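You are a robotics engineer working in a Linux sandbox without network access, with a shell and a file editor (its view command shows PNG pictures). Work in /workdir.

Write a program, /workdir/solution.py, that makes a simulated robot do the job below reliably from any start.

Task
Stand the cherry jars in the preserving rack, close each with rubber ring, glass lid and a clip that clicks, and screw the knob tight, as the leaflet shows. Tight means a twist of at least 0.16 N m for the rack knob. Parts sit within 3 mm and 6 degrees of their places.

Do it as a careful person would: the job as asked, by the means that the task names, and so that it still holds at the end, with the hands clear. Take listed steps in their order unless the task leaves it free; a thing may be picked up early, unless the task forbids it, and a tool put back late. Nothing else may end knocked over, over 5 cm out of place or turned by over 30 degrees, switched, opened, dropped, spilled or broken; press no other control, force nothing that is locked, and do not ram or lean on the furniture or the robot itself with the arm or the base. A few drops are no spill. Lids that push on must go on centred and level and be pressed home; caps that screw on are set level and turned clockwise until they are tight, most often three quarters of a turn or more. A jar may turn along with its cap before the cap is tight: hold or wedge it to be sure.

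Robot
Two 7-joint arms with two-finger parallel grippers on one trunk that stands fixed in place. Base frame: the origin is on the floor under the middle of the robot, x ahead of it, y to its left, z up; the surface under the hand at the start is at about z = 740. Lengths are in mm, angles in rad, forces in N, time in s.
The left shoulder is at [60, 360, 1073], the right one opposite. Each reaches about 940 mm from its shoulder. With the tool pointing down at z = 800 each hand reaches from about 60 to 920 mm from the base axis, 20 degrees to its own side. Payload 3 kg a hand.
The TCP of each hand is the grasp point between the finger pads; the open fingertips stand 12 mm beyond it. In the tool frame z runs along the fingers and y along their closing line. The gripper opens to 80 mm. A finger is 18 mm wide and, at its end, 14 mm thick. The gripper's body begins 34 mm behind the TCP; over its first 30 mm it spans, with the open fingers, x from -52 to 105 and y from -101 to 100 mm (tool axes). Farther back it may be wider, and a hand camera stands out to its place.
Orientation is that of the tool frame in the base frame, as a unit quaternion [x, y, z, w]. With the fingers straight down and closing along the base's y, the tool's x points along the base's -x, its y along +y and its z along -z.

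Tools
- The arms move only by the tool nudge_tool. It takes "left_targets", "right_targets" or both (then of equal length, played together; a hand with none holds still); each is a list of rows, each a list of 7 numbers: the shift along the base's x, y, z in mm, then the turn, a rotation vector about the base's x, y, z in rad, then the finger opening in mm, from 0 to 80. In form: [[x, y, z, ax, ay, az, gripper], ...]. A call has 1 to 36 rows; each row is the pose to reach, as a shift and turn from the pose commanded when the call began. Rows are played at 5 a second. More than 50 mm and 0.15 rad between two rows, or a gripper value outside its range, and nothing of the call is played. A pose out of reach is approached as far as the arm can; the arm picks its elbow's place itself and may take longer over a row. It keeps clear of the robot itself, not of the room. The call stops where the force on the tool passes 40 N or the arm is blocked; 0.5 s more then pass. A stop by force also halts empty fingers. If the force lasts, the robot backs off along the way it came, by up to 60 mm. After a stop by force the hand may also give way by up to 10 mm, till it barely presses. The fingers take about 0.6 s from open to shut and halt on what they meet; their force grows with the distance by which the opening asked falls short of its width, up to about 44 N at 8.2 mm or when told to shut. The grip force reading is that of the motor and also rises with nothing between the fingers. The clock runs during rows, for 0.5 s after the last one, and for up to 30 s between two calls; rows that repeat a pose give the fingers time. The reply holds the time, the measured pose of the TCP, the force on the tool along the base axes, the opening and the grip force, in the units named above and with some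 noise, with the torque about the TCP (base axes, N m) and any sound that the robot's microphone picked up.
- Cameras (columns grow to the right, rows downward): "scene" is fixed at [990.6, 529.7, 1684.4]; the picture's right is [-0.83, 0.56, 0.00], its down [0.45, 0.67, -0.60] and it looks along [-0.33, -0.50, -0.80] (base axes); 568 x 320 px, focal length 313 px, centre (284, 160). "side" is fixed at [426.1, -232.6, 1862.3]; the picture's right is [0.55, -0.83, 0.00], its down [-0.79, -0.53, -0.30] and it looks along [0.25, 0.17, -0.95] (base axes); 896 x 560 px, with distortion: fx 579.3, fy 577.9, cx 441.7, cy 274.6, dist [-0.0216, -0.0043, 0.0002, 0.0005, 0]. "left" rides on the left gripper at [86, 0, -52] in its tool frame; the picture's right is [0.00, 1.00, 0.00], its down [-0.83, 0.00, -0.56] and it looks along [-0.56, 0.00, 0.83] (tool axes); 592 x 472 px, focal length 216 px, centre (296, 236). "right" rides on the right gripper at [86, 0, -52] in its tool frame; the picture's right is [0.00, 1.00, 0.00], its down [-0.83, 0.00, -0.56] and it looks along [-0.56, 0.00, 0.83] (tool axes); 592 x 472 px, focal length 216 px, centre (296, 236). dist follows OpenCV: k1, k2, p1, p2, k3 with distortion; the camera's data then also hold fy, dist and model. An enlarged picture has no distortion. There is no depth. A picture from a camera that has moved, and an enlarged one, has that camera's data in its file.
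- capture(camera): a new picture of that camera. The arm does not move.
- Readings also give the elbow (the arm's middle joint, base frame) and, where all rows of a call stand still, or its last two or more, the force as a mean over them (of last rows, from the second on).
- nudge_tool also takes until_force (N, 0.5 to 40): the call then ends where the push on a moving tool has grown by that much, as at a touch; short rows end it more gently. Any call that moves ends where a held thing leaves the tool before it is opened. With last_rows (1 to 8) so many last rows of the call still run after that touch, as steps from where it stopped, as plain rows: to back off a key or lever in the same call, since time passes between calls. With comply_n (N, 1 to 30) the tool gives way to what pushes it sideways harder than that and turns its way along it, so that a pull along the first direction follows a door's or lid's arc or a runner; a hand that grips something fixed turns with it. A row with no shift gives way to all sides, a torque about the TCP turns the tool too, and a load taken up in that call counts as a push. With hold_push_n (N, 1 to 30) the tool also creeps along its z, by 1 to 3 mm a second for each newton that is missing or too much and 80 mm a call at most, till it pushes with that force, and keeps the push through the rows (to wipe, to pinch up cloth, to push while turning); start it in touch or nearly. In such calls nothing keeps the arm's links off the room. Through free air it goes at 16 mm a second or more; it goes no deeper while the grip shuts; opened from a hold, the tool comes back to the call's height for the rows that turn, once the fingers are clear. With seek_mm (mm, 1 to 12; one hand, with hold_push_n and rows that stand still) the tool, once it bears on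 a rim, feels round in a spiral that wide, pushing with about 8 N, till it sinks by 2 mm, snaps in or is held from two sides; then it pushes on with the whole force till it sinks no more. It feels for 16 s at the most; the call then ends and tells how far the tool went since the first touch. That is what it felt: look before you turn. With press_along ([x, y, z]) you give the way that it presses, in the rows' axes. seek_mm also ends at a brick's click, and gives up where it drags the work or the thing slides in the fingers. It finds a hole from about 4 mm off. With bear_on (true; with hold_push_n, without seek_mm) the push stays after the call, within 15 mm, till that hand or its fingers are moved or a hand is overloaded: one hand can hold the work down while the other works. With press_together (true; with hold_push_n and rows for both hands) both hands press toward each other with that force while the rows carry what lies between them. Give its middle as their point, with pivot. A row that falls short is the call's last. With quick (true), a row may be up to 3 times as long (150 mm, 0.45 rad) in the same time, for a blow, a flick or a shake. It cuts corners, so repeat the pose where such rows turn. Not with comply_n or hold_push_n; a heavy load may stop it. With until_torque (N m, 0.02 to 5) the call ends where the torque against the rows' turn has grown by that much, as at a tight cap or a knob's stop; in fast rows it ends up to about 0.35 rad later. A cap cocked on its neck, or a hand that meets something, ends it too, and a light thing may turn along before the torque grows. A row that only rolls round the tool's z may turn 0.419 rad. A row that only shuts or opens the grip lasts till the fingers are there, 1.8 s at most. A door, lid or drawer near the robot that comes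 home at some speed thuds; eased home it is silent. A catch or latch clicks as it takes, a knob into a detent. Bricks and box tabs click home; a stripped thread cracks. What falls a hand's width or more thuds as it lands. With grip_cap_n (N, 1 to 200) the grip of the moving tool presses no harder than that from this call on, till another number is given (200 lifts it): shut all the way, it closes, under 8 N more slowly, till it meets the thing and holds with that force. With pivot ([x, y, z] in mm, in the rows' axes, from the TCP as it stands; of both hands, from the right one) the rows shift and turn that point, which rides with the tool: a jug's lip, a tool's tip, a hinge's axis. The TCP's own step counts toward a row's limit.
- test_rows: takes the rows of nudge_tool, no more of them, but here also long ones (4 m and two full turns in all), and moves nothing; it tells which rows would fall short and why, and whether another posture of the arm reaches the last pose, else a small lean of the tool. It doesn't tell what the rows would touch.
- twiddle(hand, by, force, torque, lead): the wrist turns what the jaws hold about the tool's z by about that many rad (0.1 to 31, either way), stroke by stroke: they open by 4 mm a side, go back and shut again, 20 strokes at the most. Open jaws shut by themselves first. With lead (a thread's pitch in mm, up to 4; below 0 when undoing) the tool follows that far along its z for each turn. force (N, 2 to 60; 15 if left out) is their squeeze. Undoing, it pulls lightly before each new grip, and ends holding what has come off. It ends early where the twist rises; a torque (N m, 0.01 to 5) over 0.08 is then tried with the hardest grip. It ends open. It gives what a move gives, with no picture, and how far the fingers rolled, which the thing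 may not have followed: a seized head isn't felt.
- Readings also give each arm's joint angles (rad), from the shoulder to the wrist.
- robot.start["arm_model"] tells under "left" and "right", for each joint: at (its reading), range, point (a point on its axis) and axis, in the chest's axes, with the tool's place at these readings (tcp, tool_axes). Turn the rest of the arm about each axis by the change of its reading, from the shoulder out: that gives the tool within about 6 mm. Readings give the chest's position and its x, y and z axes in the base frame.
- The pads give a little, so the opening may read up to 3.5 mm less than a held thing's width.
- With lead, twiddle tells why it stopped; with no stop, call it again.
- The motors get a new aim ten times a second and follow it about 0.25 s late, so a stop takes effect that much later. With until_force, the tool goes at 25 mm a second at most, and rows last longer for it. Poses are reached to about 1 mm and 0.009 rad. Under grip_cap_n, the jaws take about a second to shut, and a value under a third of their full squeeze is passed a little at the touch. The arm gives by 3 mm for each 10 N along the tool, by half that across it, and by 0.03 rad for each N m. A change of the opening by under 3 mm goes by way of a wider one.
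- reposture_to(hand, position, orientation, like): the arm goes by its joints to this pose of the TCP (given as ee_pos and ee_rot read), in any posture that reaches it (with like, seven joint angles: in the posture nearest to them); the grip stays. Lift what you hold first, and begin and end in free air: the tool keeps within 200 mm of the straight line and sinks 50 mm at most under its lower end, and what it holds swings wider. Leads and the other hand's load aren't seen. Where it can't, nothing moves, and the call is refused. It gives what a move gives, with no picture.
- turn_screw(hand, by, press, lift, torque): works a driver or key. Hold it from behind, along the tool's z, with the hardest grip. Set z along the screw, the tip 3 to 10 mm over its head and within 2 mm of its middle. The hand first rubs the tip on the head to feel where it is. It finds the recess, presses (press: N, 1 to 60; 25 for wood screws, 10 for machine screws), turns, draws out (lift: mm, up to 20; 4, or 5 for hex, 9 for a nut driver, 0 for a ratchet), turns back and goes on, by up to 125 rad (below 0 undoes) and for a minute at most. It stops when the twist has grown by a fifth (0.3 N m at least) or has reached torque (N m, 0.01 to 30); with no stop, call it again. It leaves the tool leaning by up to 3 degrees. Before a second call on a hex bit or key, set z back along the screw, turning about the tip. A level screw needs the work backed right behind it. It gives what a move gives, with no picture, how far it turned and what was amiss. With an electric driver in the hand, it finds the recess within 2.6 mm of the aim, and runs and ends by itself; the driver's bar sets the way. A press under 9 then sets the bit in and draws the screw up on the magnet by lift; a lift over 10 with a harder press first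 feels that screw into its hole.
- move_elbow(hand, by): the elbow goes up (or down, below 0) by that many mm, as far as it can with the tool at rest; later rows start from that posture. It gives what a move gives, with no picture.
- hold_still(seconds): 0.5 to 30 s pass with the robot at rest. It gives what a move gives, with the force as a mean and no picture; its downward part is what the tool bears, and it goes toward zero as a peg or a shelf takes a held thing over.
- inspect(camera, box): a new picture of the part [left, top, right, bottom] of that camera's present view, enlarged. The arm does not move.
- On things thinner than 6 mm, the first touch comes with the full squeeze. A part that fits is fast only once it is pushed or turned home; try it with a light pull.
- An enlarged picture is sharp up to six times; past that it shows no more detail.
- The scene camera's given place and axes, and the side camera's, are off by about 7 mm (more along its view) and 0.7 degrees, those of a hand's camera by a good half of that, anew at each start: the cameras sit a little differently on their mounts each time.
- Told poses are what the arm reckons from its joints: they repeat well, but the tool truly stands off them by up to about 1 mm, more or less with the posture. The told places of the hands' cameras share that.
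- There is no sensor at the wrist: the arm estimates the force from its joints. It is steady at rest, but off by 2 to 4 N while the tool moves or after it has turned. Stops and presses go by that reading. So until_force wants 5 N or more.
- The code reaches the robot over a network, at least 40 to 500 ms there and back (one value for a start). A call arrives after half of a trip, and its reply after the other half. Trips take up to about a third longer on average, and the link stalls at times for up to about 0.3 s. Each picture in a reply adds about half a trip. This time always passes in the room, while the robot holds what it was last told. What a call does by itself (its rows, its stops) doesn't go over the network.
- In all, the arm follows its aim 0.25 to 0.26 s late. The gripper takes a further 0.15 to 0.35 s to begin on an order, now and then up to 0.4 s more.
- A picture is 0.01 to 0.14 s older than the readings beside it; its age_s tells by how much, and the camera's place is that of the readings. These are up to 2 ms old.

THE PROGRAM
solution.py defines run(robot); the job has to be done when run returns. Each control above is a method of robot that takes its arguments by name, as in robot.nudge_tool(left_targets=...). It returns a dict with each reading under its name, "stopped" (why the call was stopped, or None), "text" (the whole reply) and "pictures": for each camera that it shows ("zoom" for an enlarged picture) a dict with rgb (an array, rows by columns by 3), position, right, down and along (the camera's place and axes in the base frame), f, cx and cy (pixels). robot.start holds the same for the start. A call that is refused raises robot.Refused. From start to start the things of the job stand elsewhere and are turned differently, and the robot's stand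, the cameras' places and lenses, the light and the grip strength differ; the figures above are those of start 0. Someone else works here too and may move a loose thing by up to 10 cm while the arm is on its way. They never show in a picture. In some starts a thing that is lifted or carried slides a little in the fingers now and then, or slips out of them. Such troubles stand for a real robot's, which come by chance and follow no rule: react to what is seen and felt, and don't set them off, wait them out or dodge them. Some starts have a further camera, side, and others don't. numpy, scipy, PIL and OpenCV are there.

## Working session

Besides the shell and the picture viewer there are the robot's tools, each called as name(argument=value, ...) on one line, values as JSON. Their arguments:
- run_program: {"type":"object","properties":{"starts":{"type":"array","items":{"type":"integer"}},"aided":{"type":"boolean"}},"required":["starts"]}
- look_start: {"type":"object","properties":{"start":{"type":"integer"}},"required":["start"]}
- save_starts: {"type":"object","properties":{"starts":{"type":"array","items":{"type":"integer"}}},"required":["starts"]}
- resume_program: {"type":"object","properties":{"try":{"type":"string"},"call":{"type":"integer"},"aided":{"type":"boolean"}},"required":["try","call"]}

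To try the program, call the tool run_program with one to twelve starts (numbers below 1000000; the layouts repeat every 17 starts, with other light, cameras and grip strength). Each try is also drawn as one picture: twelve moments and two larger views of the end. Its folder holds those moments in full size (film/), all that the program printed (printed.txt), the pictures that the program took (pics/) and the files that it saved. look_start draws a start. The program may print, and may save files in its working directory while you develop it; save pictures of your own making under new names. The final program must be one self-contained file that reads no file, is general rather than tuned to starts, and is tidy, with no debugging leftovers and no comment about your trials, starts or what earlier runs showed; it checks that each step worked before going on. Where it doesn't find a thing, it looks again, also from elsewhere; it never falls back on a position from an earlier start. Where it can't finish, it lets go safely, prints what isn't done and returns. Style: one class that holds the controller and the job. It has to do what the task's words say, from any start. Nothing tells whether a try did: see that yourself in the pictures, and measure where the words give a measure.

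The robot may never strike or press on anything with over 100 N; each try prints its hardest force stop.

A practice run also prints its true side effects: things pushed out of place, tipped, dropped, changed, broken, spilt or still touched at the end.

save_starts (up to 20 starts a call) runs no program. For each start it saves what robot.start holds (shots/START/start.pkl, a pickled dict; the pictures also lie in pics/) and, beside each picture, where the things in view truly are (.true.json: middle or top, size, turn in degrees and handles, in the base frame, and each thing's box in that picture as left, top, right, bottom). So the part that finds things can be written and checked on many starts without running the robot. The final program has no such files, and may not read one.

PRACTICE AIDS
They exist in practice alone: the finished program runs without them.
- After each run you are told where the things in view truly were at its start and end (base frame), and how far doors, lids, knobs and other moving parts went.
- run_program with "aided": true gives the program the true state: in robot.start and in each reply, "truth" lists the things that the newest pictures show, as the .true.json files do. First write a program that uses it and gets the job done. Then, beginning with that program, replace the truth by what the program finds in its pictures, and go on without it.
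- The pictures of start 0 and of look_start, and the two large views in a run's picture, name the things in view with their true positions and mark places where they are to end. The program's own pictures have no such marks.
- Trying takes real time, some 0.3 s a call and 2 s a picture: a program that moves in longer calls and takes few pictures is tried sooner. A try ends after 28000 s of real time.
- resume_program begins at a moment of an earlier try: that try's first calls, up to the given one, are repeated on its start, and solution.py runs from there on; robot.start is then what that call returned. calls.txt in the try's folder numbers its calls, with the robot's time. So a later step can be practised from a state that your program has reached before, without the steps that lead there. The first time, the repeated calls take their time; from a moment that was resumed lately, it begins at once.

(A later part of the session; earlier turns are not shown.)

```bash
cd /workdir/dev; cp core.py core_v3.py; wc -l head.py job.py hooks.py; cat head.py
```

```text
  477 head.py
  639 job.py
   58 hooks.py
 1174 total
"""Stands four cherry jars in the preserving rack, closes them and screws the knob tight.

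Lengths are in mm and angles in rad. A pose is a 4 x 4 matrix. A part's own frame has its origin
under the middle of its foot and z up; a clip's x runs along it, a ring's x toward its tab.
"""
import itertools
import math
from types import SimpleNamespace as Record

import cv2
import numpy as np
from numpy.linalg import inv, norm
from scipy.ndimage import gaussian_filter1d
from scipy.spatial.transform import Rotation

TABLE = 740.0
TABLE_HALF = np.array([359.0, 649.0])
RAILS = 16.0                      # height of the rails on which the rings lie
CLEAR = TABLE + 175               # nothing but the leaflet stands this high
SIDES = {'left': 1, 'right': -1}
STATIONS = ((540, 430), (680, 230), (520, 40))
STEPS = ('jar', 'ring', 'lid', 'clip', 'knob')
STACK = (0, 85, 85, 91, 108)      # height of what stands on a seat after each step
FULL = [4, 4, 4, 4]
FAINT = 0.03                      # contrast per pixel of an edge that counts half

# tips: height above the part's foot of the fingertips in the grip; match: how well its outline must fit a picture
# seated, home, rim: heights above the table of its foot in place, of its foot once it cannot miss that place,
# and of the edge that it must pass on the way
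PARTS = {
    'jar': Record(radius=28, height=81, tips=42.5, width=51, opening=70, force=30, match=0.36, seated=4, home=10, rim=17),
    'ring': Record(radius=28, height=3, tips=-1, width=54.5, opening=70, force=15, match=0.55, seated=76, home=81, rim=85),
    'lid': Record(radius=28, height=12, tips=1.5, width=55, opening=70, force=20, match=0.5, seated=79, home=82, rim=85),
    'clip': Record(radius=33, height=42, tips=32.5, width=13, opening=28, force=40, match=0.42, seated=64.5, home=76, rim=91),
    'knob': Record(radius=17, height=42, tips=19, width=32.5, opening=52, force=30, match=0.42, seated=134.5, home=148, rim=147),
    'rack': Record(radius=100, height=147, tips=112, width=9, opening=40, force=40, match=0.38),
}


# ---------------------------------------------------------------------------------------- poses

def pose(position=(0, 0, 0), turn=(0, 0, 0)):
    matrix = np.eye(4)
    matrix[:3, :3] = Rotation.from_rotvec(turn).as_matrix()
    matrix[:3, 3] = position
    return matrix


def upright(x, y, z, yaw=0.0):
    return pose((x, y, z), (0, 0, yaw))


def hand_pose(x, y, z, yaw=0.0, pitch=0.0):
    """The tool pointing down; a pitch below 0 leans it back toward its camera."""
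    return upright(x, y, z, yaw) @ pose(turn=(0, np.pi + pitch, 0))


def raised(matrix, by):
    return pose((0, 0, by)) @ matrix


def moved(matrix, points):
    return np.asarray(points, float) @ matrix[:3, :3].T + matrix[:3, 3]


def turn_of(matrix):
    return Rotation.from_matrix(matrix[:3, :3]).as_rotvec()


def yaw_of(matrix):
    return math.atan2(-matrix[0, 1], matrix[1, 1])


def tilt_of(matrix):
    return math.acos(min(1.0, abs(matrix[2, 2])))


def apart(a, b):
    return norm(a[:2, 3] - b[:2, 3])


def angle_between(a, b):
    return norm(turn_of(inv(a) @ b))


def wrapped(angle, period=2 * np.pi):
    return (angle + period / 2) % period - period / 2


def on_rails(place):
    return place[2, 3] > TABLE + RAILS / 2


def shoulder(hand):
    return np.array([60.0, 360 * SIDES[hand], 1073])


def bearing(hand, tool):
    x, y, _ = tool[:3, 3] - shoulder(hand)
    return math.atan2(y, x)


def twist(hand, tool):
    """The tool's yaw against the arm's direction, counted so that it never passes the wrist's stop."""
    middle = -0.8 * SIDES[hand]
    return middle + wrapped(yaw_of(tool) - bearing(hand, tool) - middle)


def swing(hand, a, b):
    """How far the tool turns about the vertical on its way from a to b."""
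    return twist(hand, b) + bearing(hand, b) - twist(hand, a) - bearing(hand, a)


def between(hand, a, b, share):
    """The tool's pose on its way from a to b."""
    first, last = (upright(*matrix[:3, 3], yaw_of(matrix)) for matrix in (a, b))
    lean = inv(first) @ a
    frame = upright(*(a[:3, 3] + share * (b[:3, 3] - a[:3, 3])), yaw_of(a) + share * swing(hand, a, b))
    return frame @ pose(turn=share * turn_of(inv(last) @ b @ inv(lean))) @ lean


def changed(place, change, pivot):
    """A pose after a shift and a turn in the axes of pivot, which is given in the pose's own frame."""
    return place @ pivot @ pose(change[:3], change[3:]) @ inv(pivot)


# ---------------------------------------------------------------------------------------- shapes

def box(x, y, z):
    return np.array(list(itertools.product(x, y, z)), float)


def circle(radius, z, corners=48):
    angle = (np.arange(corners) + 0.5) * 2 * np.pi / corners
    return np.stack([radius * np.cos(angle), radius * np.sin(angle), np.full(corners, z)], 1)


def band(inner, outer, z):
    """Points that fill a flat ring."""
    points = patch((-outer, outer), (-outer, outer), z)
    radius = norm(points[:, :2], axis=1)
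    return points[(radius >= inner) & (radius <= outer)]


def patch(x, y, z, step=1.5):
    """Points that fill a flat rectangle."""
    return box(np.arange(x[0], x[1] + 0.1, step), np.arange(y[0], y[1] + 0.1, step), [z])


def hull_of(kind):
    part = PARTS[kind]
    if kind == 'clip':
        return box((-33, -11, 11, 33), (-6, 6), (0, part.height))
    if kind == 'knob':
        return np.vstack([circle(9, 0, 16), circle(part.radius, 20, 16), circle(part.radius, part.height, 16)])
    return np.vstack([circle(part.radius, 0, 16), circle(part.radius, part.height, 16)])


def finger_points(opening):
    depths = np.vstack([box((-9, 9), (0, 7, 15), (-5, 12)), box((-10, 10), (14, 28), [-22])])
    return np.vstack([(depths + [0, opening / 2, 0]) * [1, side, 1] for side in (-1, 1)])


SEATS = circle(65, 0, 4)
TABLE_TOP = box(*zip(-TABLE_HALF, TABLE_HALF), [0])[[0, 1, 3, 2]]
LEAFLET = np.vstack([box((-3, 208), (-216, 216), [0]), box([102], (-216, 216), [294])])
LEAFLET_SLOPE = 0.36
HAND_BODY = np.vstack([patch((-21, 21), (-101, 102), -34, 10.5), patch((-52, -28), (-16, 16), -48, 8), patch((33, 105), (-24, 24), -42, 12),
                       box((-30, 30), (-101, 101), [-90]), *[circle(55, z, 16) for z in (-110, -190, -260)]])
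FOREARM = box((0, 75, 150), (-85, 0, 85), [0])    # middles of balls that cover the wrist and the forearm's end


# An outline is a list of edge points with their directions, in the part's frame, as seen from an eye.

def line(a, b):
    a, b = np.array(a, float), np.array(b, float)
    count = max(1, round(norm(b - a)))
    share = (np.arange(count)[:, None] + 0.5) / count
    return np.hstack([a + share * (b - a), np.tile((b - a) / norm(b - a), (count, 1))])


def chain(corners):
    return np.vstack([line(a, b) for a, b in zip(corners, corners[1:])])


def loop(corners):
    return chain([*corners, corners[0]])


def arc(eye, radius, z, side=1):
    """The half of a circle that is near the eye (side 1) or far from it (side -1)."""
    edges = loop(circle(radius, z))
    return edges[side * edges[:, :2] @ eye[:2] >= 0.15 * radius * norm(eye[:2])]


def silhouette(eye, *rings):
    """The outline of the convex body around some points."""
    corners = np.vstack(rings)
    rays = corners - eye
    flat = Rotation.align_vectors([[0, 0, 1]], [rays.mean(0)])[0].apply(rays)
    return loop(corners[cv2.convexHull((flat[:, :2] / flat[:, 2:]).astype(np.float32), returnPoints=False)[:, 0]])


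def finger_outline(eye, view):
    edges = []
    for side in (-1, 1):
        y = lambda depth: side * (view.opening / 2 + depth)
        edges += [line((8.56, y(9.63), 8), (8.56, y(9.63), -3.8)), line((8.56, y(14.65), 7), (8.56, y(14.65), -3.8)),
                  line((7, y(3), 12), (7, y(12.6), 12)), line((-8.56, y(2.5), -4.84), (-8.56, y(8.1), -4.84))]
    return np.vstack(edges)


def table_outline(eye, view):
    return loop(TABLE_TOP)[::6]


def jar_outline(eye, view):
    return np.vstack([silhouette(eye, circle(22.7, 3), circle(22.7, 64.8), circle(18, 69.8)),
                      silhouette(eye, circle(23, 0), circle(26, 3), circle(26, 66.7)),
                      silhouette(eye, circle(27.9, 66.7), circle(27.9, 72)),
                      silhouette(eye, circle(21.4, 72), circle(21.4, 77.8), circle(19.6, 80.9)),
                      arc(eye, 22.7, 64.8), loop(circle(18, 69.8)), loop(circle(18.4, 80.9))])


def ring_outline(eye, view):
    return np.vstack([silhouette(eye, circle(27.25, 0), circle(27.8, 0.55), circle(27.8, 2.4), circle(27.25, 2.95)),
                      arc(eye, 21.9, 2.95), arc(eye, 22, 0, -1)])


def lid_outline(eye, view):
    return silhouette(eye, circle(27.55, 0), circle(27.9, 0.35), circle(27.9, 10.8), circle(26.9, 11.75))


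def clip_outline(eye, view):
    half = [(7.75, 42.2), (7.75, 27.8), (12.9, 27.8), (30.45, 32.1), (30.45, 6.5), (33.2, 0)]
    shape = [(-x, z) for x, z in half[::-1]] + half
    return np.vstack([chain([(x, y, z) for x, z in shape]) for y in (-6.1, 6.1)]
                     + [line((x, -6.1, z), (x, 6.1, z)) for x, z in shape if z > 30])


def knob_outline(eye, view):
    return np.vstack([silhouette(eye, circle(9.9, 14, 8), circle(17.2, 19.1, 8), circle(17.2, 35.6, 8), circle(12.35, 41.6, 8)),
                      loop(circle(12.35, 41.6, 8)), arc(eye, 9, 0)])


def stud_outline(eye, view):
    return np.vstack([silhouette(eye, circle(8, 130), circle(8, 134)), arc(eye, 8, 134), loop(circle(3, 146)),
                      silhouette(eye, circle(3.95, 134), circle(3.95, 145), circle(3, 146))])


def collar_outline(eye, view):
    return np.vstack([silhouette(eye, circle(30.2, 4), circle(30.2, 16.8)), arc(eye, 28.8, 16.8), arc(eye, 26.5, 4, -1)])


def rack_outline(eye, view):
    return np.vstack([silhouette(eye, circle(100, 0), circle(100, 4))]
                     + [collar_outline(eye - seat, view) + [*seat, 0, 0, 0] for seat in SEATS])


OUTLINES = {'jar': jar_outline, 'ring': ring_outline, 'lid': lid_outline, 'clip': clip_outline, 'knob': knob_outline,
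            'rack': rack_outline, 'stud': stud_outline}


# A pattern is a colour, points that have it, points beside them that lack it, and the turns to try in degrees.

def clip_points(y):
    return [patch((-30, -9), y, 30), patch((9, 30), y, 30), patch((-6, 6), y, 42), patch((-30, -30), y, 14), patch((30, 30), y, 14)]


def leaflet_points(y):
    return [patch((LEAFLET_SLOPE * z - 3, LEAFLET_SLOPE * z + 3), y, z, 3) for z in (20, 80, 140, 200)]


PATTERNS = {
    'leaflet': ('grey', leaflet_points((-205, 205)) + [patch((3, 12), (-205, 205), 0, 3)],
                leaflet_points((-260, -220)) + leaflet_points((220, 260)) + [patch((-12, -3), (-205, 205), 0, 3)], range(-20, 21, 2)),
    'rack': ('grey', [band(70, 98, 4)], [band(103, 120, 4)], [0]),
    'jar': ('cherry', [band(0, 21, z) for z in (10, 35, 60)], [band(32, 42, z) for z in (10, 60)], [0]),
    'ring': ('rubber', [band(22.5, 27, 2)], [band(0, 18, 2), band(31, 36, 2)], [0]),
    'lid': ('green', [band(0, 26, 8)], [band(32, 40, 8)], [0]),
    'clip': ('steel', clip_points((-3, 3)), clip_points((-16, -12)) + clip_points((12, 16))
             + [patch((-46, -40), (-6, 6), 30), patch((40, 46), (-6, 6), 30)], range(0, 180, 10)),
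    'knob': ('brown', [band(0, 14, z) for z in (22, 38)], [band(23, 32, 30)], [0]),
}


# ---------------------------------------------------------------------------------------- pictures

def project(view, points, place=np.eye(4)):
    seen = moved(inv(view.camera) @ place, points)
    return view.centre + view.f * seen[..., :2] / np.maximum(seen[..., 2:], 1.0)


def sample(image, pixels):
    return cv2.remap(image, np.clip(pixels, -9e3, 9e3).astype(np.float32), None, cv2.INTER_LINEAR)


def covered(view, points, place):
    """The part of the picture that a convex body covers."""
    corners = np.clip(project(view, points, place), -9e3, 9e3).astype(np.int32)
    return cv2.fillConvexPoly(np.zeros_like(view.clear), cv2.convexHull(corners), 1.0)


def hide(view, points, place):
    view.clear *= 1 - covered(view, points, place)


def hide_gripper(view):
    hide(view, box((-22, 22), (-101, 101), (-60, -33)), view.tool)
    for side in (-1, 1):
        y = lambda *depths: [side * (view.opening / 2 + depth) for depth in depths]
        hide(view, box((-9, 9), y(0, 15.3), (-6, 12.5)), view.tool)
        hide(view, np.vstack([box((-10, 10), y(7, 18), [-4]), box((-10, 10), y(12, 29), (-34, -20))]), view.tool)


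def chroma(rgb):
    logs = np.log(rgb.astype(np.float32) + 8)
    return logs[..., ::2] - logs[..., 1:2]


def develop(view, wood):
    """Adds what edges are found in, and how much each pixel looks like each material, given the table's colour."""
    r, g, b = cv2.split(view.rgb.astype(np.float32))
    light = (r + g + b) / 3
    channels = np.dstack([light, 2 * (r - math.exp(wood[0]) * g), 2 * (b - math.exp(wood[1]) * g)])
    view.contrast = channels / (cv2.GaussianBlur(light, (0, 0), 12) + 30)[..., None]
    red, blue = cv2.split(chroma(cv2.GaussianBlur(view.rgb, (0, 0), 0.6)) - wood)
    ramp = lambda value, none, full: np.clip((value - none) / (full - none), 0, 1).astype(np.float32)
    around = cv2.medianBlur(view.rgb, 35)
    brighter = np.log((light + 20) / (around.mean(2) + 20))
    unlike = np.maximum(brighter, -0.45 * brighter) + 1.5 * norm(chroma(view.rgb) - chroma(around), axis=2)
    view.colours = {
        'steel': ramp(unlike, 0.15, 0.5) * ramp(red + blue, -0.3, -0.2) * ramp(red, 0.4, 0.25),
        'green': ramp(red + blue, -0.1, -0.28),
        'grey': ramp(blue - red, 0.02, 0.32) * ramp(red + blue, -0.25, -0.15) * ramp(red, 0.06, 0),
        'cherry': ramp(red + 2 * blue, 0.25, 0.6) * ramp(red, 0.05, 0.2) * ramp(blue, -0.05, 0.08) * ramp(g, 85, 55),
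        'rubber': ramp(red, 0.25, 0.7) * ramp(r, 45, 90),
        'brown': np.sqrt(ramp(red - 0.5 * blue, 0.1, 0.8)) * ramp(red - 3 * blue, -0.1, 0.1) * ramp(red, 1.1, 0.8),
    }


def search(views, kind, low, high, count, foot=0.0):
    """The places (score, pose) in an area where the pictures best show a kind of thing."""
    colour, inside, outside, turns = PATTERNS[kind]
    inside, outside = np.vstack(inside), np.vstack(outside)
    points = np.vstack([inside, outside])
    weights = np.r_[np.full(len(inside), 1 / len(inside)), np.full(len(outside), -1 / len(outside))]
    size = norm(points[:, :2], axis=1).max()
    cell = 3.0 if size < 150 else 6.0
    rim = int(size / cell) + 2
    x, y = np.meshgrid(*[np.arange(a - rim * cell, b + rim * cell, cell) for a, b in zip(low, high)], indexing='ij')
    scores = np.zeros((len(turns), *x.shape))
    for z in np.unique(points[:, 2]):
        spots, total, trust = np.dstack([x, y, np.full_like(x, TABLE + foot + z)]), 0.0, 1e-6
        for view in views:
            pixels, rays = project(view, spots), spots - view.camera[:3, 3]
            weight = sample(view.clear, pixels) * (rays[..., 2] / norm(rays, axis=2)) ** 4
            total, trust = total + weight * sample(view.colours[colour], pixels), trust + weight
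        layer, level = (total / trust).astype(np.float32), points[:, 2] == z
        for score, turn in zip(scores, turns):
            cells = np.round(moved(upright(0, 0, 0, math.radians(turn)), points[level])[:, :2] / cell).astype(int) + rim
            kernel = np.zeros((2 * rim + 1,) * 2, np.float32)
            np.add.at(kernel, tuple(cells.T), weights[level])
            score += cv2.filter2D(layer, -1, kernel)
    x, y, score, best = (values[rim:-rim, rim:-rim] for values in (x, y, scores.max(0), scores.argmax(0)))
    found = []
    while len(found) < count and score.max() > 0.07:
        at = np.unravel_index(score.argmax(), score.shape)
        found.append((float(score[at]), upright(x[at], y[at], TABLE + foot, math.radians(turns[best[at]]))))
        score[np.hypot(x - x[at], y - y[at]) < max(45, 0.8 * size)] = 0
    return found


def edge_pixels(view, edges, place, pivot):
    """Where the edge points show, their normals there, and how a change of the pose shifts them."""
    pixels = project(view, edges[:, :3], place)
    along = project(view, edges[:, :3] + 0.1 * edges[:, 3:], place) - pixels
    normals = along[:, ::-1] * [-1, 1] / np.maximum(norm(along, axis=1, keepdims=True), 1e-9)
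    slopes = [project(view, edges[:, :3], changed(place, step, pivot)) - pixels for step in np.eye(6) / 1000]
    return pixels, normals, 1000 * np.stack(slopes, -1)


def scan(views, outline, place, pivot, reach, count):
    """The changes of the pose within reach that lay the most edge points on edges, the grid's steps and their size in pixels."""
    outlines = [outline(moved(inv(place), view.camera[:3, 3]), view) for view in views]
    outlines = [edges[::len(edges) // 300 + 1] for edges in outlines]
    sights = [edge_pixels(view, edges, place, pivot) for view, edges in zip(views, outlines)]
    speed = np.max([np.median(norm(slopes, axis=1), axis=0) for _, _, slopes in sights], 0)
    grain = 2.0
    while np.prod(2 * np.round(reach * speed / grain) + 1) > 12000:
        grain *= 1.2
    counts = np.round(reach * speed / grain).astype(int)
    steps = reach / np.maximum(counts, 1)
    cells = np.stack(np.meshgrid(*[np.arange(-n, n + 1) for n in counts]), -1).reshape(-1, 6)
    grid = cells * steps
    turns, score = Rotation.from_rotvec(grid[:, 3:]).as_matrix(), np.zeros(len(grid))
    for view, edges, (_, normals, _) in zip(views, outlines, sights):
        smooth = cv2.GaussianBlur(view.contrast, (0, 0), 1.3)
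        gx, gy = (cv2.Sobel(smooth, -1, dx, 1 - dx, scale=1 / 8) for dx in (1, 0))
        sector = np.round(np.arctan2(normals[:, 1], normals[:, 0]) * 12 / np.pi).astype(int) % 12
        for k in np.unique(sector):
            c, s = math.cos(k * np.pi / 12), math.sin(k * np.pi / 12)
            strength = np.maximum(norm(c * gx + s * gy, axis=2) - 1.5 * norm(c * gy - s * gx, axis=2), 0)
            strength = cv2.dilate(strength / (strength + FAINT) * view.clear, np.ones((2 * int(grain / 2) + 1,) * 2))
            points = moved(inv(pivot), edges[sector == k, :3]) @ turns.transpose(0, 2, 1) + grid[:, None, :3]
            score += sample(cv2.GaussianBlur(strength, (0, 0), grain / 3), project(view, points, place @ pivot)).sum(1)
    changes = []
    while len(changes) < count and score.max() >= 0:
        changes.append(grid[score.argmax()])
        score[np.abs(cells - cells[score.argmax()]).max(1) <= 3] = -1
    return changes, steps, grain


def nearest_edges(view, pixels, normals, width):
    """For each point, how far along its normal the likeliest edge lies, and how much that edge counts."""
    offsets = np.arange(-12, 12.1, 0.5)
    across = pixels[:, None] + offsets[:, None] * normals[:, None]
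    profile = np.mean([sample(view.contrast, across + k * normals[:, None, ::-1] * [-1, 1]) for k in range(-2, 3)], 0)
    slope = 2 * norm(gaussian_filter1d(profile, 2.0, axis=1, order=1), axis=2)
    before, here, after = slope[:, :-2], slope[:, 1:-1], slope[:, 2:]
    merit = (here > before) * (here >= after) * here / (here + FAINT) / (1 + (offsets[1:-1] / width) ** 2)
    best = np.arange(len(merit)), merit.argmax(1)
    bend = np.maximum(2 * here[best] - before[best] - after[best], 1e-6)
    gap = offsets[1:-1][best[1]] + 0.25 * np.clip((after[best] - before[best]) / bend, -1, 1)
    return gap, merit[best] / (1 + (gap / width) ** 2)


def refine(views, outline, place, pivot, spread, change):
    """Draws an outline onto the nearest edges. Returns how well it then matches (0 to 1) and the change of the pose."""
    prior = 20 / np.maximum(spread, 1e-6) ** 2
    for width in (6, 4, 3, 2, 2, 2, 2, 2):
        at = changed(place, change, pivot)
        matrix, pull, weights = np.diag(prior), -prior * change, []
        for view in views:
            pixels, normals, slopes = edge_pixels(view, outline(moved(inv(at), view.camera[:3, 3]), view), at, pivot)
            seen = sample(view.clear, pixels[None])[0] > 0.99
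            gap, weight = nearest_edges(view, pixels, normals, width)
            rows = np.einsum('ni,nij->nj', normals, slopes)
            matrix += rows.T @ (rows * (weight * seen)[:, None])
            pull += rows.T @ (weight * seen * gap)
            weights.extend(weight[seen])
        change = change + np.linalg.solve(matrix, pull)
    return float(sum(weights) / max(len(weights), 45 * len(views))), change


def fit(views, outline, place, spread, pivot=np.eye(4), tries=6):
    """How well (0 to 1) and at which pose near place an outline matches the pictures.

    spread is how far the pose may be off along and about the axes of pivot.
    """
    spread = np.array(spread, float)
    changes, steps, grain = scan(views, outline, place, pivot, spread, tries)
    if grain > 5:
        changes = [change + scan(views, outline, changed(place, change, pivot), pivot, np.minimum(1.5 * steps, spread), 1)[0][0]
                   for change in changes]
    results = [refine(views, outline, place, pivot, spread, change) for change in changes + [np.zeros(6)] * (tries > 1)]
    match, change = max(results, key=lambda result: result[0] - 0.03 * norm(result[1] / (spread + 1e-6)))
    return match, changed(place, change, pivot)


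def nearest(views, place, count):
    return sorted(views, key=lambda view: apart(view.camera, place))[:count]


def toward_tab(view, place):
    """A ring's pose, turned so that its x points to the tab."""
    spots = circle(32.5, 3, 180)
    red = sample(view.colours['rubber'], project(view, spots, place)[None])[0]
    x, y, _ = spots[gaussian_filter1d(red, 4, mode='wrap').argmax()]
    return place @ upright(0, 0, 0, math.atan2(y, x))


def camera_pose(picture):
    axes = np.array([picture['right'], picture['down'], picture['along']]).T
    return pose(picture['position'], Rotation.from_matrix(axes).as_rotvec())
```

```bash
cd /workdir/dev; cat job.py | head -520
```

```text
# ---------------------------------------------------------------------------------------- the job

def least_effort(ways):
    return min((effort for effort, _ in ways), default=math.inf)


class Canner:
    """Moves the two hands, finds the parts with the hand cameras and does the leaflet's steps.

    A step that goes wrong raises RuntimeError; the hand then frees itself, the table is looked over again
    and the step is repeated.
    """

    def __init__(self, robot):
        self.robot, self.reading = robot, robot.start
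        self.aim = {hand: self.tool(hand) for hand in SIDES}
        self.opening = {hand: 80.0 for hand in SIDES}
        self.told_mount = {hand: inv(self.tool(hand)) @ camera_pose(robot.start['pictures'][hand]) for hand in SIDES}
        self.mount = dict(self.told_mount)
        self.wood = {hand: np.array([0.2, -0.3], np.float32) for hand in SIDES}
        self.hand = 'left'            # the hand at work; the other one is parked
        self.load = None              # what that hand holds: its kind and its pose in the tool's frame
        self.table = self.leaflet = self.rack = None
        self.board = []               # places along the rails of the rings' board
        self.loose = {kind: [] for kind in STEPS}
        self.layers = [0, 0, 0, 0]    # how many of the steps are done at each seat
        self.tight = False
        self.goal = None              # the tool pose that the present step is after
        self.failed = []              # such poses of steps that went wrong
        self.doubted = []             # places where a part was thought to be but could not be taken

    # ------------------------------------------------------------------ moving

    def tool(self, hand=None):
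        hand = hand or self.hand
        return pose(self.reading[hand + '_ee_pos'], Rotation.from_quat(self.reading[hand + '_ee_rot']).as_rotvec())

    def width(self):
        return self.reading[self.hand + '_grip_width']

    def nudge(self, rows, **options):
        """Plays rows with the working hand. Tells whether they ran to their end."""
        self.reading = self.robot.nudge_tool(**{self.hand + '_targets': [[float(v) for v in row] for row in rows]}, **options)
        if self.reading['stopped']:
            self.aim[self.hand] = self.tool()
        return not self.reading['stopped']

    def move(self, target, step=45.0, guard=None):
        """Goes straight to a pose, or as far as a touch of guard newtons. Tells whether it got there."""
        hand, start = self.hand, self.aim[self.hand]
        turn = swing(hand, start, target)
        turn = abs(turn) + angle_between(upright(0, 0, 0, turn) @ start, target)
        count = math.ceil(max(norm(target[:3, 3] - start[:3, 3]) / step, turn / 0.13, 1))
        if count > 20:
            return self.move(between(hand, start, target, 0.5), step, guard) and self.move(target, step, guard)
        way = [between(hand, start, target, (i + 1) / count) for i in range(count)] + [target]
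        if not self.nudge([[*(at[:3, 3] - start[:3, 3]), *turn_of(at @ inv(start)), self.opening[hand]] for at in way],
                          **({'until_force': guard} if guard else {})):
            return False
        # Small misses are mostly play in the joints, so only half of one is carried into the next move.
        reached = self.tool()
        miss = norm(reached[:3, 3] - target[:3, 3]) + 100 * angle_between(target, reached)
        self.aim[hand] = between(hand, target, reached, 0.5) if miss < 5.5 else reached
        return miss < 13

    def go(self, target, step=45.0, guard=None):
        if not self.move(target, step, guard):
            raise RuntimeError(f"the {self.hand} hand did not get to its goal: {self.reading['stopped'] or 'out of reach'}")

    def grip(self, opening, force=None):
        self.opening[self.hand] = opening
        return self.nudge([[0, 0, 0, 0, 0, 0, opening]] * 2, **({'grip_cap_n': force} if force else {}))

    def bulk(self):
        """Points on the hand and its load, in the tool's frame."""
        held = [moved(self.load.place, hull_of(self.load.kind))] if self.load else []
        return np.vstack([HAND_BODY, finger_points(80), *held])

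    def above(self, tool):
        """The pose over this one at which the hand and its load pass over the parts."""
        return raised(tool, max(0.0, CLEAR - moved(tool, self.bulk())[:, 2].min()))

    def rise(self):
        for _ in range(6):
            if self.above(self.tool())[2, 3] < self.tool()[2, 3] + 6:
                return
            if not self.move(self.above(self.aim[self.hand]), 30) and self.reading['stopped']:
                break
        raise RuntimeError(f"the {self.hand} hand did not get clear: {self.reading['stopped'] or 'out of reach'}")

    def travel(self, target):
        """Goes up and across to above a pose, round the front of the leaflet if that is in the way."""
        self.rise()
        start, end, bulk = self.aim[self.hand], self.above(target), self.bulk()
        for back in (0, 60, 120, 180, 240):
            turns = [pose((-np.clip(at[0, 3] - 450, 0, back), 0, 0)) @ at for at in (start, end)]
            way = [between(self.hand, *turns, share) for share in np.linspace(0, 1, 25)]
            if self.leaflet is None or min(self.leaflet_gap(moved(at, bulk)) for at in way) > 20:
                break
        for at in (turns if back else []) + [end]:
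            self.go(at, 35 if self.load else 45)

    def wound_up(self):
        """Whether the arm's first and third joints have drifted against each other, which costs reach and accuracy."""
        angles = self.reading[self.hand + '_joint angles']
        return abs(angles[0] - angles[2]) > 1.2

    def park(self):
        hand = self.hand
        self.travel(hand_pose(450, 560 * SIDES[hand], 1150))
        if self.wound_up():
            self.reading = self.robot.reposture_to(hand=hand, position=self.reading[hand + '_ee_pos'], orientation=self.reading[hand + '_ee_rot'],
                                                   like=self.robot.start[hand + '_joint angles'])
            self.aim[hand] = self.tool()

    def use(self, hand):
        if hand != self.hand or self.wound_up():
            self.park()
            self.hand = hand

    # ------------------------------------------------------------------ looking

    def look(self, points=None):
        """A picture from the working hand's camera, enlarged around some points if they are given."""
        if points is None:
            picture = self.robot.capture(camera=self.hand)['pictures'][self.hand]
        else:
            whole = self.robot.start['pictures'][self.hand]
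            size = np.array(whole['rgb'].shape[1::-1])
            lens = Record(camera=self.tool() @ self.mount[self.hand], f=whole['f'], centre=np.array([whole['cx'], whole['cy']]))
            pixels = np.clip(project(lens, points), 0, size)
            half = size / 2 * np.clip(((np.ptp(pixels, axis=0) + 8) / size).max(), 0.17, 0.98)
            middle = np.clip((pixels.min(0) + pixels.max(0)) / 2, half, size - half)
            picture = self.robot.inspect(camera=self.hand, box=[int(v) for v in (*(middle - half), *(middle + half))])['pictures']['zoom']
        tool = camera_pose(picture) @ inv(self.told_mount[self.hand])
        view = Record(rgb=picture['rgb'], f=picture['f'], centre=np.array([picture['cx'], picture['cy']]) - 0.5, tool=tool,
                      camera=tool @ self.mount[self.hand], opening=self.width(), clear=np.zeros(picture['rgb'].shape[:2], np.float32))
        view.clear[4:-4, 4:-4] = 1
        develop(view, self.wood[self.hand])
        return view

    def look_at(self, kind, place, margin):
        view = self.look(np.vstack([moved(place, hull_of(kind)) + shift for shift in circle(margin, 0, 4)]))
        hide_gripper(view)
        return view

    def calibrate(self):
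        """Finds where the camera truly sits on the hand from how it shows the fingers."""
        views = []
        for opening in (14, 70):
            self.grip(opening)
            views.append(self.look(moved(self.tool(), box((-15, 15), (-opening / 2 - 28, opening / 2 + 28), (-12, 22)))))
            views[-1].camera, views[-1].opening = self.mount[self.hand], opening
        _, fingers = fit(views, finger_outline, np.eye(4), (15, 15, 15, 0, 0, 0))
        match, fingers = fit(views, finger_outline, fingers, (1, 1, 1, 0.008, 0.008, 0.008), tries=1)
        if match < 0.45:
            raise RuntimeError(f'the {self.hand} camera does not show the fingers')
        self.mount[self.hand] = inv(fingers) @ self.mount[self.hand]

    def overview(self, hand, shift):
        """Pictures of the table from high above, developed with the table's colour as they show it."""
        self.use(hand)
        views, spots, shades = [], patch((480, 900), (-450, 450), TABLE, 8), []
        for x, y in STATIONS:
            self.travel(hand_pose(x + shift[0], y * SIDES[hand] + shift[1], 1150, 0, 0.2))
            if self.mount[hand] is self.told_mount[hand]:
                self.calibrate()
            views.append(self.look())
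            hide_gripper(views[-1])
            pixels = project(views[-1], spots)[None]
            shades.append(chroma(sample(views[-1].rgb, pixels))[sample(views[-1].clear, pixels) > 0.99])
        self.wood[hand] = np.median(np.vstack(shades), 0)
        for view in views:
            develop(view, self.wood[hand])
        return views

    def survey(self, attempt):
        """Finds the table, the leaflet, the rack and the loose parts. Each attempt looks from other places."""
        shift = (0, 0) if attempt == 0 else 45 * np.array([math.cos(2.4 * attempt), math.sin(2.4 * attempt)])
        hands = sorted(SIDES, key=lambda hand: hand != self.hand)
        self.map_table([view for hand in hands for view in self.overview(hand, shift)])

    def map_table(self, views):
        def best(kind, low, high):
            found = search(views, kind, low, high, 1)
            if not found:
                raise RuntimeError(f'the {kind} is not in sight')
            return found[0][1]

        self.leaflet = best('leaflet', (600, -450), (1150, 450))
        for view in views:
            hide(view, LEAFLET * [1, 1.06, 1], self.leaflet)
        self.table = fit(views, table_outline, upright(760, 0, TABLE), (220, 220, 0, 0, 0, 0))[1]
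        low, high = self.table[:2, 3] - TABLE_HALF + 25, self.table[:2, 3] + TABLE_HALF - 25
        self.find_rack(views, best('rack', low, high))
        for view in views:
            view.clear *= covered(view, 0.98 * TABLE_TOP, self.table)
            hide(view, np.vstack([circle(102, 0), circle(102 if any(self.layers) else 50, 110 if any(self.layers) else 17)]), self.rack)
            hide(view, np.vstack([circle(9, 0), circle(9, 150)]), self.rack)
        self.find_parts(views, low, high)

    def find_rack(self, views, near):
        views = nearest(views, near, 2)
        yaw = 0.0 if self.rack is None else yaw_of(self.rack)
        self.rack = max((fit(views, rack_outline, upright(*near[:3, 3], yaw + turn), (8, 8, 0, 0, 0, 0.14), tries=1)
                         for turn in np.radians(range(-37, 45, 15))), key=lambda item: item[0])[1]

    def find_parts(self, views, low, high):
        """Notes the likeliest places in an area for as many parts of each kind as are still to be fitted."""
        taken = [(self.rack, 100)]
        free = lambda place: self.leaflet_gap([place[:3, 3]]) > 20 and all(apart(place, other) > room for other, room in taken)
        for kind in ('lid', 'ring', 'jar', 'clip', 'knob'):
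            wanted, found, self.loose[kind] = len(self.open_seats(kind)), [], []
            for foot in (RAILS, 0) if kind == 'ring' else (0,):
                for score, place in [item for item in search(views, kind, low, high, 20, foot) if free(item[1])][:wanted + 5]:
                    near = nearest(views, place, 3)
                    match, place = fit(near, OUTLINES[kind], place, (10, 12, 0, 0, 0, 0.2 * (kind == 'clip')), tries=2)
                    if match + 0.25 * score > PARTS[kind].match:
                        doubts = sum(apart(place, other) < 20 for other in self.doubted)
                        found.append((match + 0.25 * score - 0.2 * doubts, toward_tab(near[0], place) if kind == 'ring' else place))
            for score, place in sorted(found, key=lambda item: -item[0]):
                if len(self.loose[kind]) < wanted and free(place):
                    self.loose[kind].append(place)
                    taken.append((place, PARTS[kind].radius + 12))
        row = list(filter(on_rails, self.loose['ring']))
        if len(row) >= 2 and not self.board:
            along = np.linalg.svd([place[:2, 3] - row[0][:2, 3] for place in row])[2][0]
            self.board = [upright(*place[:3, 3], math.atan2(-along[0], along[1])) for place in row]

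    def find_part(self, kind, place):
        """Measures a loose part from close by and puts its place right."""
        view = self.look_at(kind, place, 16)
        match, found = fit([view], OUTLINES[kind], place, (12, 12, 2.5, 0, 0, {'clip': 0.25, 'knob': 0.4, 'rack': 0.05}.get(kind, 0)))
        if match < PARTS[kind].match:
            self.doubted.append(place)
            raise RuntimeError(f'the {kind} is not where it was seen')
        place[:] = toward_tab(view, found) if kind == 'ring' else found

    def measure_load(self):
        """Finds how the part sits in the fingers now, as it may have slid. Tells whether the picture showed that."""
        self.check_load()
        kind = self.load.kind
        view = self.look_at(kind, self.tool() @ self.load.place, 10)
        place = view.tool @ self.load.place
        pivot = inv(place) @ upright(*moved(view.tool, (0, 0, 6)), yaw_of(view.tool))
        spread = (4, 0.5, 8, 0.09, 0.15, 0.02) if kind in ('ring', 'lid') else (1, 0.5, 9, 0.005, 0.01, 0.02)
        match, found = fit([view], OUTLINES[kind], place, spread, pivot)
        if match >= PARTS[kind].match:
            self.load.place = inv(view.tool) @ found
        return match >= PARTS[kind].match

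    def find_seat(self, kind, seat):
        """Measures the seat under the load, by the rack or by what is already there. Tells whether it is in sight."""
        below = STEPS[STEPS.index(kind) - 1] if kind in ('ring', 'lid', 'clip') else 'rack'
        self.rack[2, 3] = TABLE
        place = self.rack if below == 'rack' else self.seat_pose(below, seat)
        if below == 'rack':
            view = self.look(moved(self.seat_pose(kind, seat), circle(85 if kind == 'jar' else 38, 0)))
            hide_gripper(view)
        else:
            view = self.look_at(below, place, 14)
        hide(view, hull_of(kind) * [1.05, 1.05, 1], view.tool @ self.load.place)
        spread = (9, 9, 0.5, 0, 0, 0.05) if kind == 'jar' else (9, 9, 2.5, 0, 0, 0)
        match, found = fit([view], OUTLINES['stud' if kind == 'knob' else below], place, spread)
        if match >= PARTS[below].match:
< truncated lines 266-276 >
... view = self.look_at(kind, place, 14)
            for over in (0, 6, 12):
                match, found = fit([view], OUTLINES[kind], raised(expected, over), (6, 6, 4, lean, lean, turn))
                if match >= part.match + 0.08:
                    return found, apart(found, place) < 4.5 and found[2, 3] < place[2, 3] + 2.2 and tilt_of(found) < 0.06
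        raise RuntimeError(f'the {kind} is not on its seat')

    # ------------------------------------------------------------------ planning

    def open_seats(self, kind):
        if kind == 'knob':
            return [] if self.tight else [0]
        return [seat for seat, layers in enumerate(self.layers) if layers <= STEPS.index(kind)]

    def seat_pose(self, kind, seat, rack=None):
        rack = self.rack if rack is None else rack
        return raised(rack if kind == 'knob' else rack @ pose(SEATS[seat]), PARTS[kind].seated)

    def pillars(self, without=None, layers=None, rack=None):
        """Upright cylinders (x, y, radius, top) around all things but one, with the rack as it is or as it might be."""
        rack, things = self.rack if rack is None else rack, [(place, 48, 0) for place in self.board]
        if rack is not without:
            things += [(rack, 100, 17), (rack, 8, 147)]
            things += [(rack @ pose(seat), 30, STACK[count]) for seat, count in zip(SEATS, layers or self.layers)]
        for kind, places in self.loose.items():
            spots, radius = ([-23, 0, 23], 12) if kind == 'clip' else ([0], PARTS[kind].radius)
            things += [(place @ pose((x, 0, 0)), radius, PARTS[kind].height) for place in places for x in spots if place is not without]
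        return np.array([(*place[:2, 3], radius, place[2, 3] + height) for place, radius, height in things]).reshape(-1, 4)

    def leaflet_gap(self, points):
        x, y, z = moved(inv(self.leaflet), points).T
        return np.max([LEAFLET_SLOPE * z - x, np.abs(y) - LEAFLET[:, 1].max(), z - LEAFLET[:, 2].max()], 0).min()

    def gap(self, points, pillars):
        beside = norm(points[:, None, :2] - pillars[:, :2], axis=2) - pillars[:, 2]
        return min(np.hypot(beside.clip(0), (points[:, 2:] - pillars[:, 3]).clip(0)).min(initial=999), self.leaflet_gap(points))

    def effort(self, hand, tool, opening, pillars):
        """How awkward a pose is for a hand, or infinity if it is out of reach or too near something."""
        back = shoulder(hand) - moved(tool, (0, 0, -207))
        across = np.cross(back, tool[:3, 2]) / norm(np.cross(back, tool[:3, 2]))
        arm = back - 88 * np.cross(tool[:3, 2], across)
        stretch, turn = norm(arm), twist(hand, tool)
        if stretch > 708 or norm(back[:2]) < 280 or not -3.35 < turn * SIDES[hand] < 1.8:
            return math.inf
        body, forearm = moved(tool, HAND_BODY), shoulder(hand) - arm + FOREARM[:, :2] @ [arm / stretch, across]
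        gap = min(self.gap(np.vstack([body, moved(tool, finger_points(opening))]), pillars),
                  self.gap(forearm, pillars) - 52, body[:, 2].min() - TABLE - 8)
        if gap < 3:
            return math.inf
        failures = sum(apart(tool, other) < 25 and angle_between(tool, other) < 0.3 for other in self.failed)
        return 10 * turn ** 2 + 100 * tilt_of(tool) + 0.15 * max(0, 22 - gap) ** 2 + 0.4 * max(0, stretch - 670) + 40 * failures

    def ranked(self, hand, tools, opening, pillars):
        ways = [(self.effort(hand, tool, opening, pillars), tool) for tool in tools]
        return sorted((way for way in ways if way[0] < math.inf), key=lambda way: way[0])

    def hold_pose(self, kind, place, yaw, pitch=0.0):
        """The tool's pose when it grips an upright part, with the middle of the fingertips' pads on the part's axis."""
        height = PARTS[kind].tips + 6 * math.cos(pitch) + 7 * abs(math.sin(pitch))
        return hand_pose(*place[:2, 3], place[2, 3] + height, yaw, pitch) @ pose((0, 0, -6))

    def grasps(self, hand, kind, place, any_way=False, layers=None):
        """The ways (effort, tool pose) to grip a part: those from which it can be fitted, or any way at all."""
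        yaw, pillars = yaw_of(place), self.pillars(place, layers)
        if kind == 'clip':
            yaws = yaw + np.radians([90, 270] + [0, 180] * any_way)
        elif kind == 'knob':
            yaws = yaw + np.radians(range(0, 360, 15 if any_way else 45))
        elif kind == 'ring':
            # One finger comes down beside the tab, and both outside the rails.
            tab = wrapped(yaw - yaw_of(self.board[0]), np.pi) if on_rails(place) and self.board else None
            turns = [-0.65, 0.65] if tab is None else [side * 0.49 - tab / 2 for side in (-1, 1) if side * tab < 0.08]
            yaws = [yaw + turn + side * np.pi / 2 for turn in turns for side in (-1, 1)]
            pillars = pillars if tab is None else pillars[pillars[:, 3] > TABLE + RAILS + 8]
        else:
            yaws = np.radians(range(0, 360, 10))
        pitches = (0, -0.12, -0.24, -0.34, -0.44, -0.54, -0.64, 0.2, 0.35, 0.45, 0.55, 0.65) if any_way else (0,)
        tools = [self.hold_pose(kind, place, yaw, pitch) for yaw in yaws for pitch in pitches]
        return self.ranked(hand, tools, PARTS[kind].opening, pillars)

    def fittings(self, hand, kind, seat, rack=None):
        """The ways (effort, tool pose) to hold a part at its seat. Clips all lie the same way, clear of the rings' tabs."""
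        place = self.seat_pose(kind, seat, rack)
        turns = {'ring': (90, 270), 'clip': (0, 180)}.get(kind, (0, 90, 180, 270))
        tools = [self.hold_pose(kind, place, yaw_of(place) + math.radians(turn)) for turn in turns]
        layers = [count * (kind == 'knob' or other != seat) for other, count in enumerate(self.layers)]
        return self.ranked(hand, tools, PARTS[kind].width + 8, self.pillars(None, layers, rack))

    def in_reach(self, rack, spare):
        """Whether some hand can do the open work at each seat of a rack that stands there, give or take spare mm."""
        return all(any(self.fittings(hand, kind, seat, pose((shift, 0, 0)) @ rack) for hand in SIDES)
                   for kind in STEPS for seat in self.open_seats(kind) for shift in {spare, -spare})

    def plan(self, kind):
        """The best (hand, part, grasp, seat) by which one hand can take a part to its seat, or None."""
        seats = {hand: {seat: ways[0][0] for seat in self.open_seats(kind) if (ways := self.fittings(hand, kind, seat))} for hand in SIDES}
        parts = {hand: {i: ways[0] for i, place in enumerate(self.loose[kind]) if (ways := self.grasps(hand, kind, place))} for hand in SIDES}
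        choices = []
        for hand, other in itertools.permutations(SIDES):
            for (seat, seat_effort), (i, (effort, grasp)) in itertools.product(seats[hand].items(), parts[hand].items()):
                # What only this hand can do comes first, and far seats before the near ones that would hide them.
                cost = effort + 0.3 * seat_effort + 60 * (seat in seats[other]) + 30 * (i in parts[other]) + 15 * (hand != self.hand)
                choices.append((cost - 0.3 * self.seat_pose(kind, seat)[0, 3], hand, self.loose[kind][i], grasp, seat))
        return min(choices, key=lambda choice: choice[0])[1:] if choices else None

    def find_spot(self, hand, kind, held, origin, drawback=lambda place: 0):
        """The tool's pose to stand a part, held like this, on a free spot that is near, handy and of little drawback, or None."""
        spots = moved(self.table, patch(*zip(-TABLE_HALF + 110, TABLE_HALF - 110), 0, 20))
        pillars, room = self.pillars(origin), PARTS[kind].radius + (15 if kind == 'rack' else 35)
        spots = spots[(norm(spots[:, None, :2] - pillars[:, :2], axis=2) - pillars[:, 2] > room).all(1)]
        detours = 0.25 * norm(spots[:, :2] - origin[:2, 3], axis=1)
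        turns = [yaw_of(origin)] if kind == 'rack' else np.radians(range(0, 360, 20))
        least, best = math.inf, None
        for detour, spot in sorted(zip(detours, spots), key=lambda item: item[0]):
            if detour + 100 * tilt_of(held) < least and self.leaflet_gap([spot]) > room:
                for effort, tool in self.ranked(hand, [upright(*spot, turn) @ inv(held) for turn in turns], PARTS[kind].opening, pillars)[:2]:
                    if detour + effort < least and (cost := detour + effort + drawback(tool @ held)) < least:
                        least, best = cost, tool
        return best

    # ------------------------------------------------------------------ handling

    def pick(self, hand, kind, place, grasp, any_way=False):
        """Looks at a part from just above it and grips it, unless the look calls for another grasp. Tells whether it did."""
        over = PARTS[kind].height - PARTS[kind].tips + 14
        self.use(hand)
        self.goal, self.opening[hand] = grasp, PARTS[kind].opening
        self.travel(grasp)
        self.go(raised(grasp, over), guard=10)
        self.find_part(kind, place)
        tools = [tool for _, tool in self.grasps(hand, kind, place, any_way)
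                 if abs(tilt_of(tool) - tilt_of(grasp)) < 0.005 and angle_between(tool, grasp) < 0.4]
        if tools:
            self.take(kind, place, min(tools, key=lambda tool: angle_between(tool, grasp)))
        return bool(tools)

    def take(self, kind, place, grasp):
        """Lowers the open fingers round a part, shuts them and checks the grip."""
        part = PARTS[kind]
        over = part.height - part.tips + 4
        self.go(raised(grasp, over + 10))
        self.go(raised(grasp, over))
        if self.move(grasp, over / 9.5, guard=8):
            self.aim[self.hand] = grasp
        short = self.tool()[2, 3] - grasp[2, 3]
        if short > 4:
            raise RuntimeError(f'the fingers met something on their way round the {kind}')
        if short > 1:                 # the tips rest on what the part lies on, and must be free to slide
            self.go(raised(self.tool(), 0.8))
        if not self.grip(0, part.force):
            self.grip(0)              # a part that shifts as the fingers meet it can end the first call early
        if abs(self.width() - part.width) > 3:
            raise RuntimeError(f'the fingers did not close on the {kind}')
        # The fingers have centred the part between them, and squared up a clip.
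        skew = wrapped(yaw_of(place) - yaw_of(self.tool()), np.pi / 2) * (kind == 'clip')
        self.load = Record(kind=kind, place=inv(self.tool()) @ place @ upright(0, 0, 0, -skew))
        self.load.place[1, 3] = 0
        if kind != 'rack':
            self.loose[kind] = [other for other in self.loose[kind] if other is not place]

    def check_load(self):
        if self.width() < PARTS[self.load.kind].width - 5:
            kind, self.load = self.load.kind, None
            raise RuntimeError(f'the {kind} has left the fingers')

    def holding(self, place, yaw):
        """The tool's pose, turned to yaw, that has its load level at a place."""
        turn = yaw_of(self.tool() @ self.load.place) - yaw_of(self.tool())
        return upright(*place[:3, 3], yaw + turn) @ inv(self.load.place)

    def release(self):
        """Lets go of the load and returns its pose."""
        place, self.load = self.tool() @ self.load.place, None
        self.grip(self.width() + 10)
        return place

    def set_down(self, tool):
        """Stands the load on the table and returns its pose there."""
        kind, spot, yaw, self.goal = self.load.kind, tool @ self.load.place, yaw_of(tool), tool
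        if kind == 'rack':
            self.go(raised(self.tool(), 10), 4)
            self.go(raised(self.holding(spot, yaw), 10), 12, guard=15)
        else:
            self.travel(tool)
            self.go(raised(tool, 45), guard=10)
            self.measure_load()
            self.go(raised(self.holding(spot, yaw), 15), guard=10)
        self.check_load()
        self.move(raised(self.holding(spot, yaw), -3), 2, guard=16 if kind == 'rack' else 6)
        place = self.release()
        self.rise()
        return upright(*place[:2, 3], TABLE, yaw_of(place))

    def fetch(self, kind, places, drawback):
        """Brings one of some parts to a spot of little drawback."""
        ways = [(*way, hand, place) for hand in SIDES for place in places for way in self.grasps(hand, kind, place, any_way=True)[:2]]
        for _, grasp, hand, place in sorted(ways, key=lambda way: way[0]):
            if self.find_spot(hand, kind, inv(grasp) @ place, place, drawback) is not None:
                break
        else:
            self.doubted += places
            raise RuntimeError(f'no {kind} is where a hand can take it' if places else f'no loose {kind} is in sight')
        if self.pick(hand, kind, place, grasp, any_way=True):
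            tool = self.find_spot(hand, kind, self.load.place, place, drawback)
            if tool is None:
                raise RuntimeError(f'there is no free spot for the {kind}')
            place[:] = self.set_down(tool)
            if kind != 'rack':
                self.loose[kind].append(place)

    def put_on(self, kind, seat):
        """Lowers the load onto its seat, once the camera has shown where both are, and checks that it went home."""
        part, ways = PARTS[kind], self.fittings(self.hand, kind, seat)
        if not ways:
            raise RuntimeError(f'the seat for the {kind} is out of reach')
        self.goal = ways[0][1]
        at = lambda height: raised(self.holding(self.seat_pose(kind, seat), yaw_of(self.goal)), height - part.seated)
        self.travel(at(part.rim + 40))
        for over in (25, 35, 20, 45) if kind == 'knob' else (50, 38, 62, 45):
            self.check_load()
            self.go(at(part.rim + over), guard=10)
            if not (self.measure_load() and self.find_seat(kind, seat)):
                continue
            if self.move(at(part.rim + 14), guard=10) and self.move(at(part.rim + 5), guard=10):
                self.move(at(part.seated - 3), 2.5, guard=20 if kind == 'clip' else 7)
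            self.check_load()
            deep = (self.tool() @ self.load.place)[2, 3] < self.rack[2, 3] + part.home
            if deep and (kind != 'clip' or 'snap' in self.reading['text']):
                return
            self.go(raised(self.tool(), 15))
        raise RuntimeError(f'the {kind} does not go onto its seat')

    def screw_tight(self):
        """Turns the knob till it resists with well over the twist that counts as tight."""
        self.load = None
        for _ in range(7):
            self.reading = self.robot.twiddle(hand=self.hand, by=31, force=15, torque=0.3, lead=1.25)
            self.aim[self.hand], self.opening[self.hand] = self.tool(), max(self.width(), 48)
            if 'torque asked' in (self.reading['stopped'] or ''):
                return
        raise RuntimeError('the knob does not get tight')

    def free_hand(self):
        """Stands what the hand holds on the table, or else opens it, and lifts it clear."""
```

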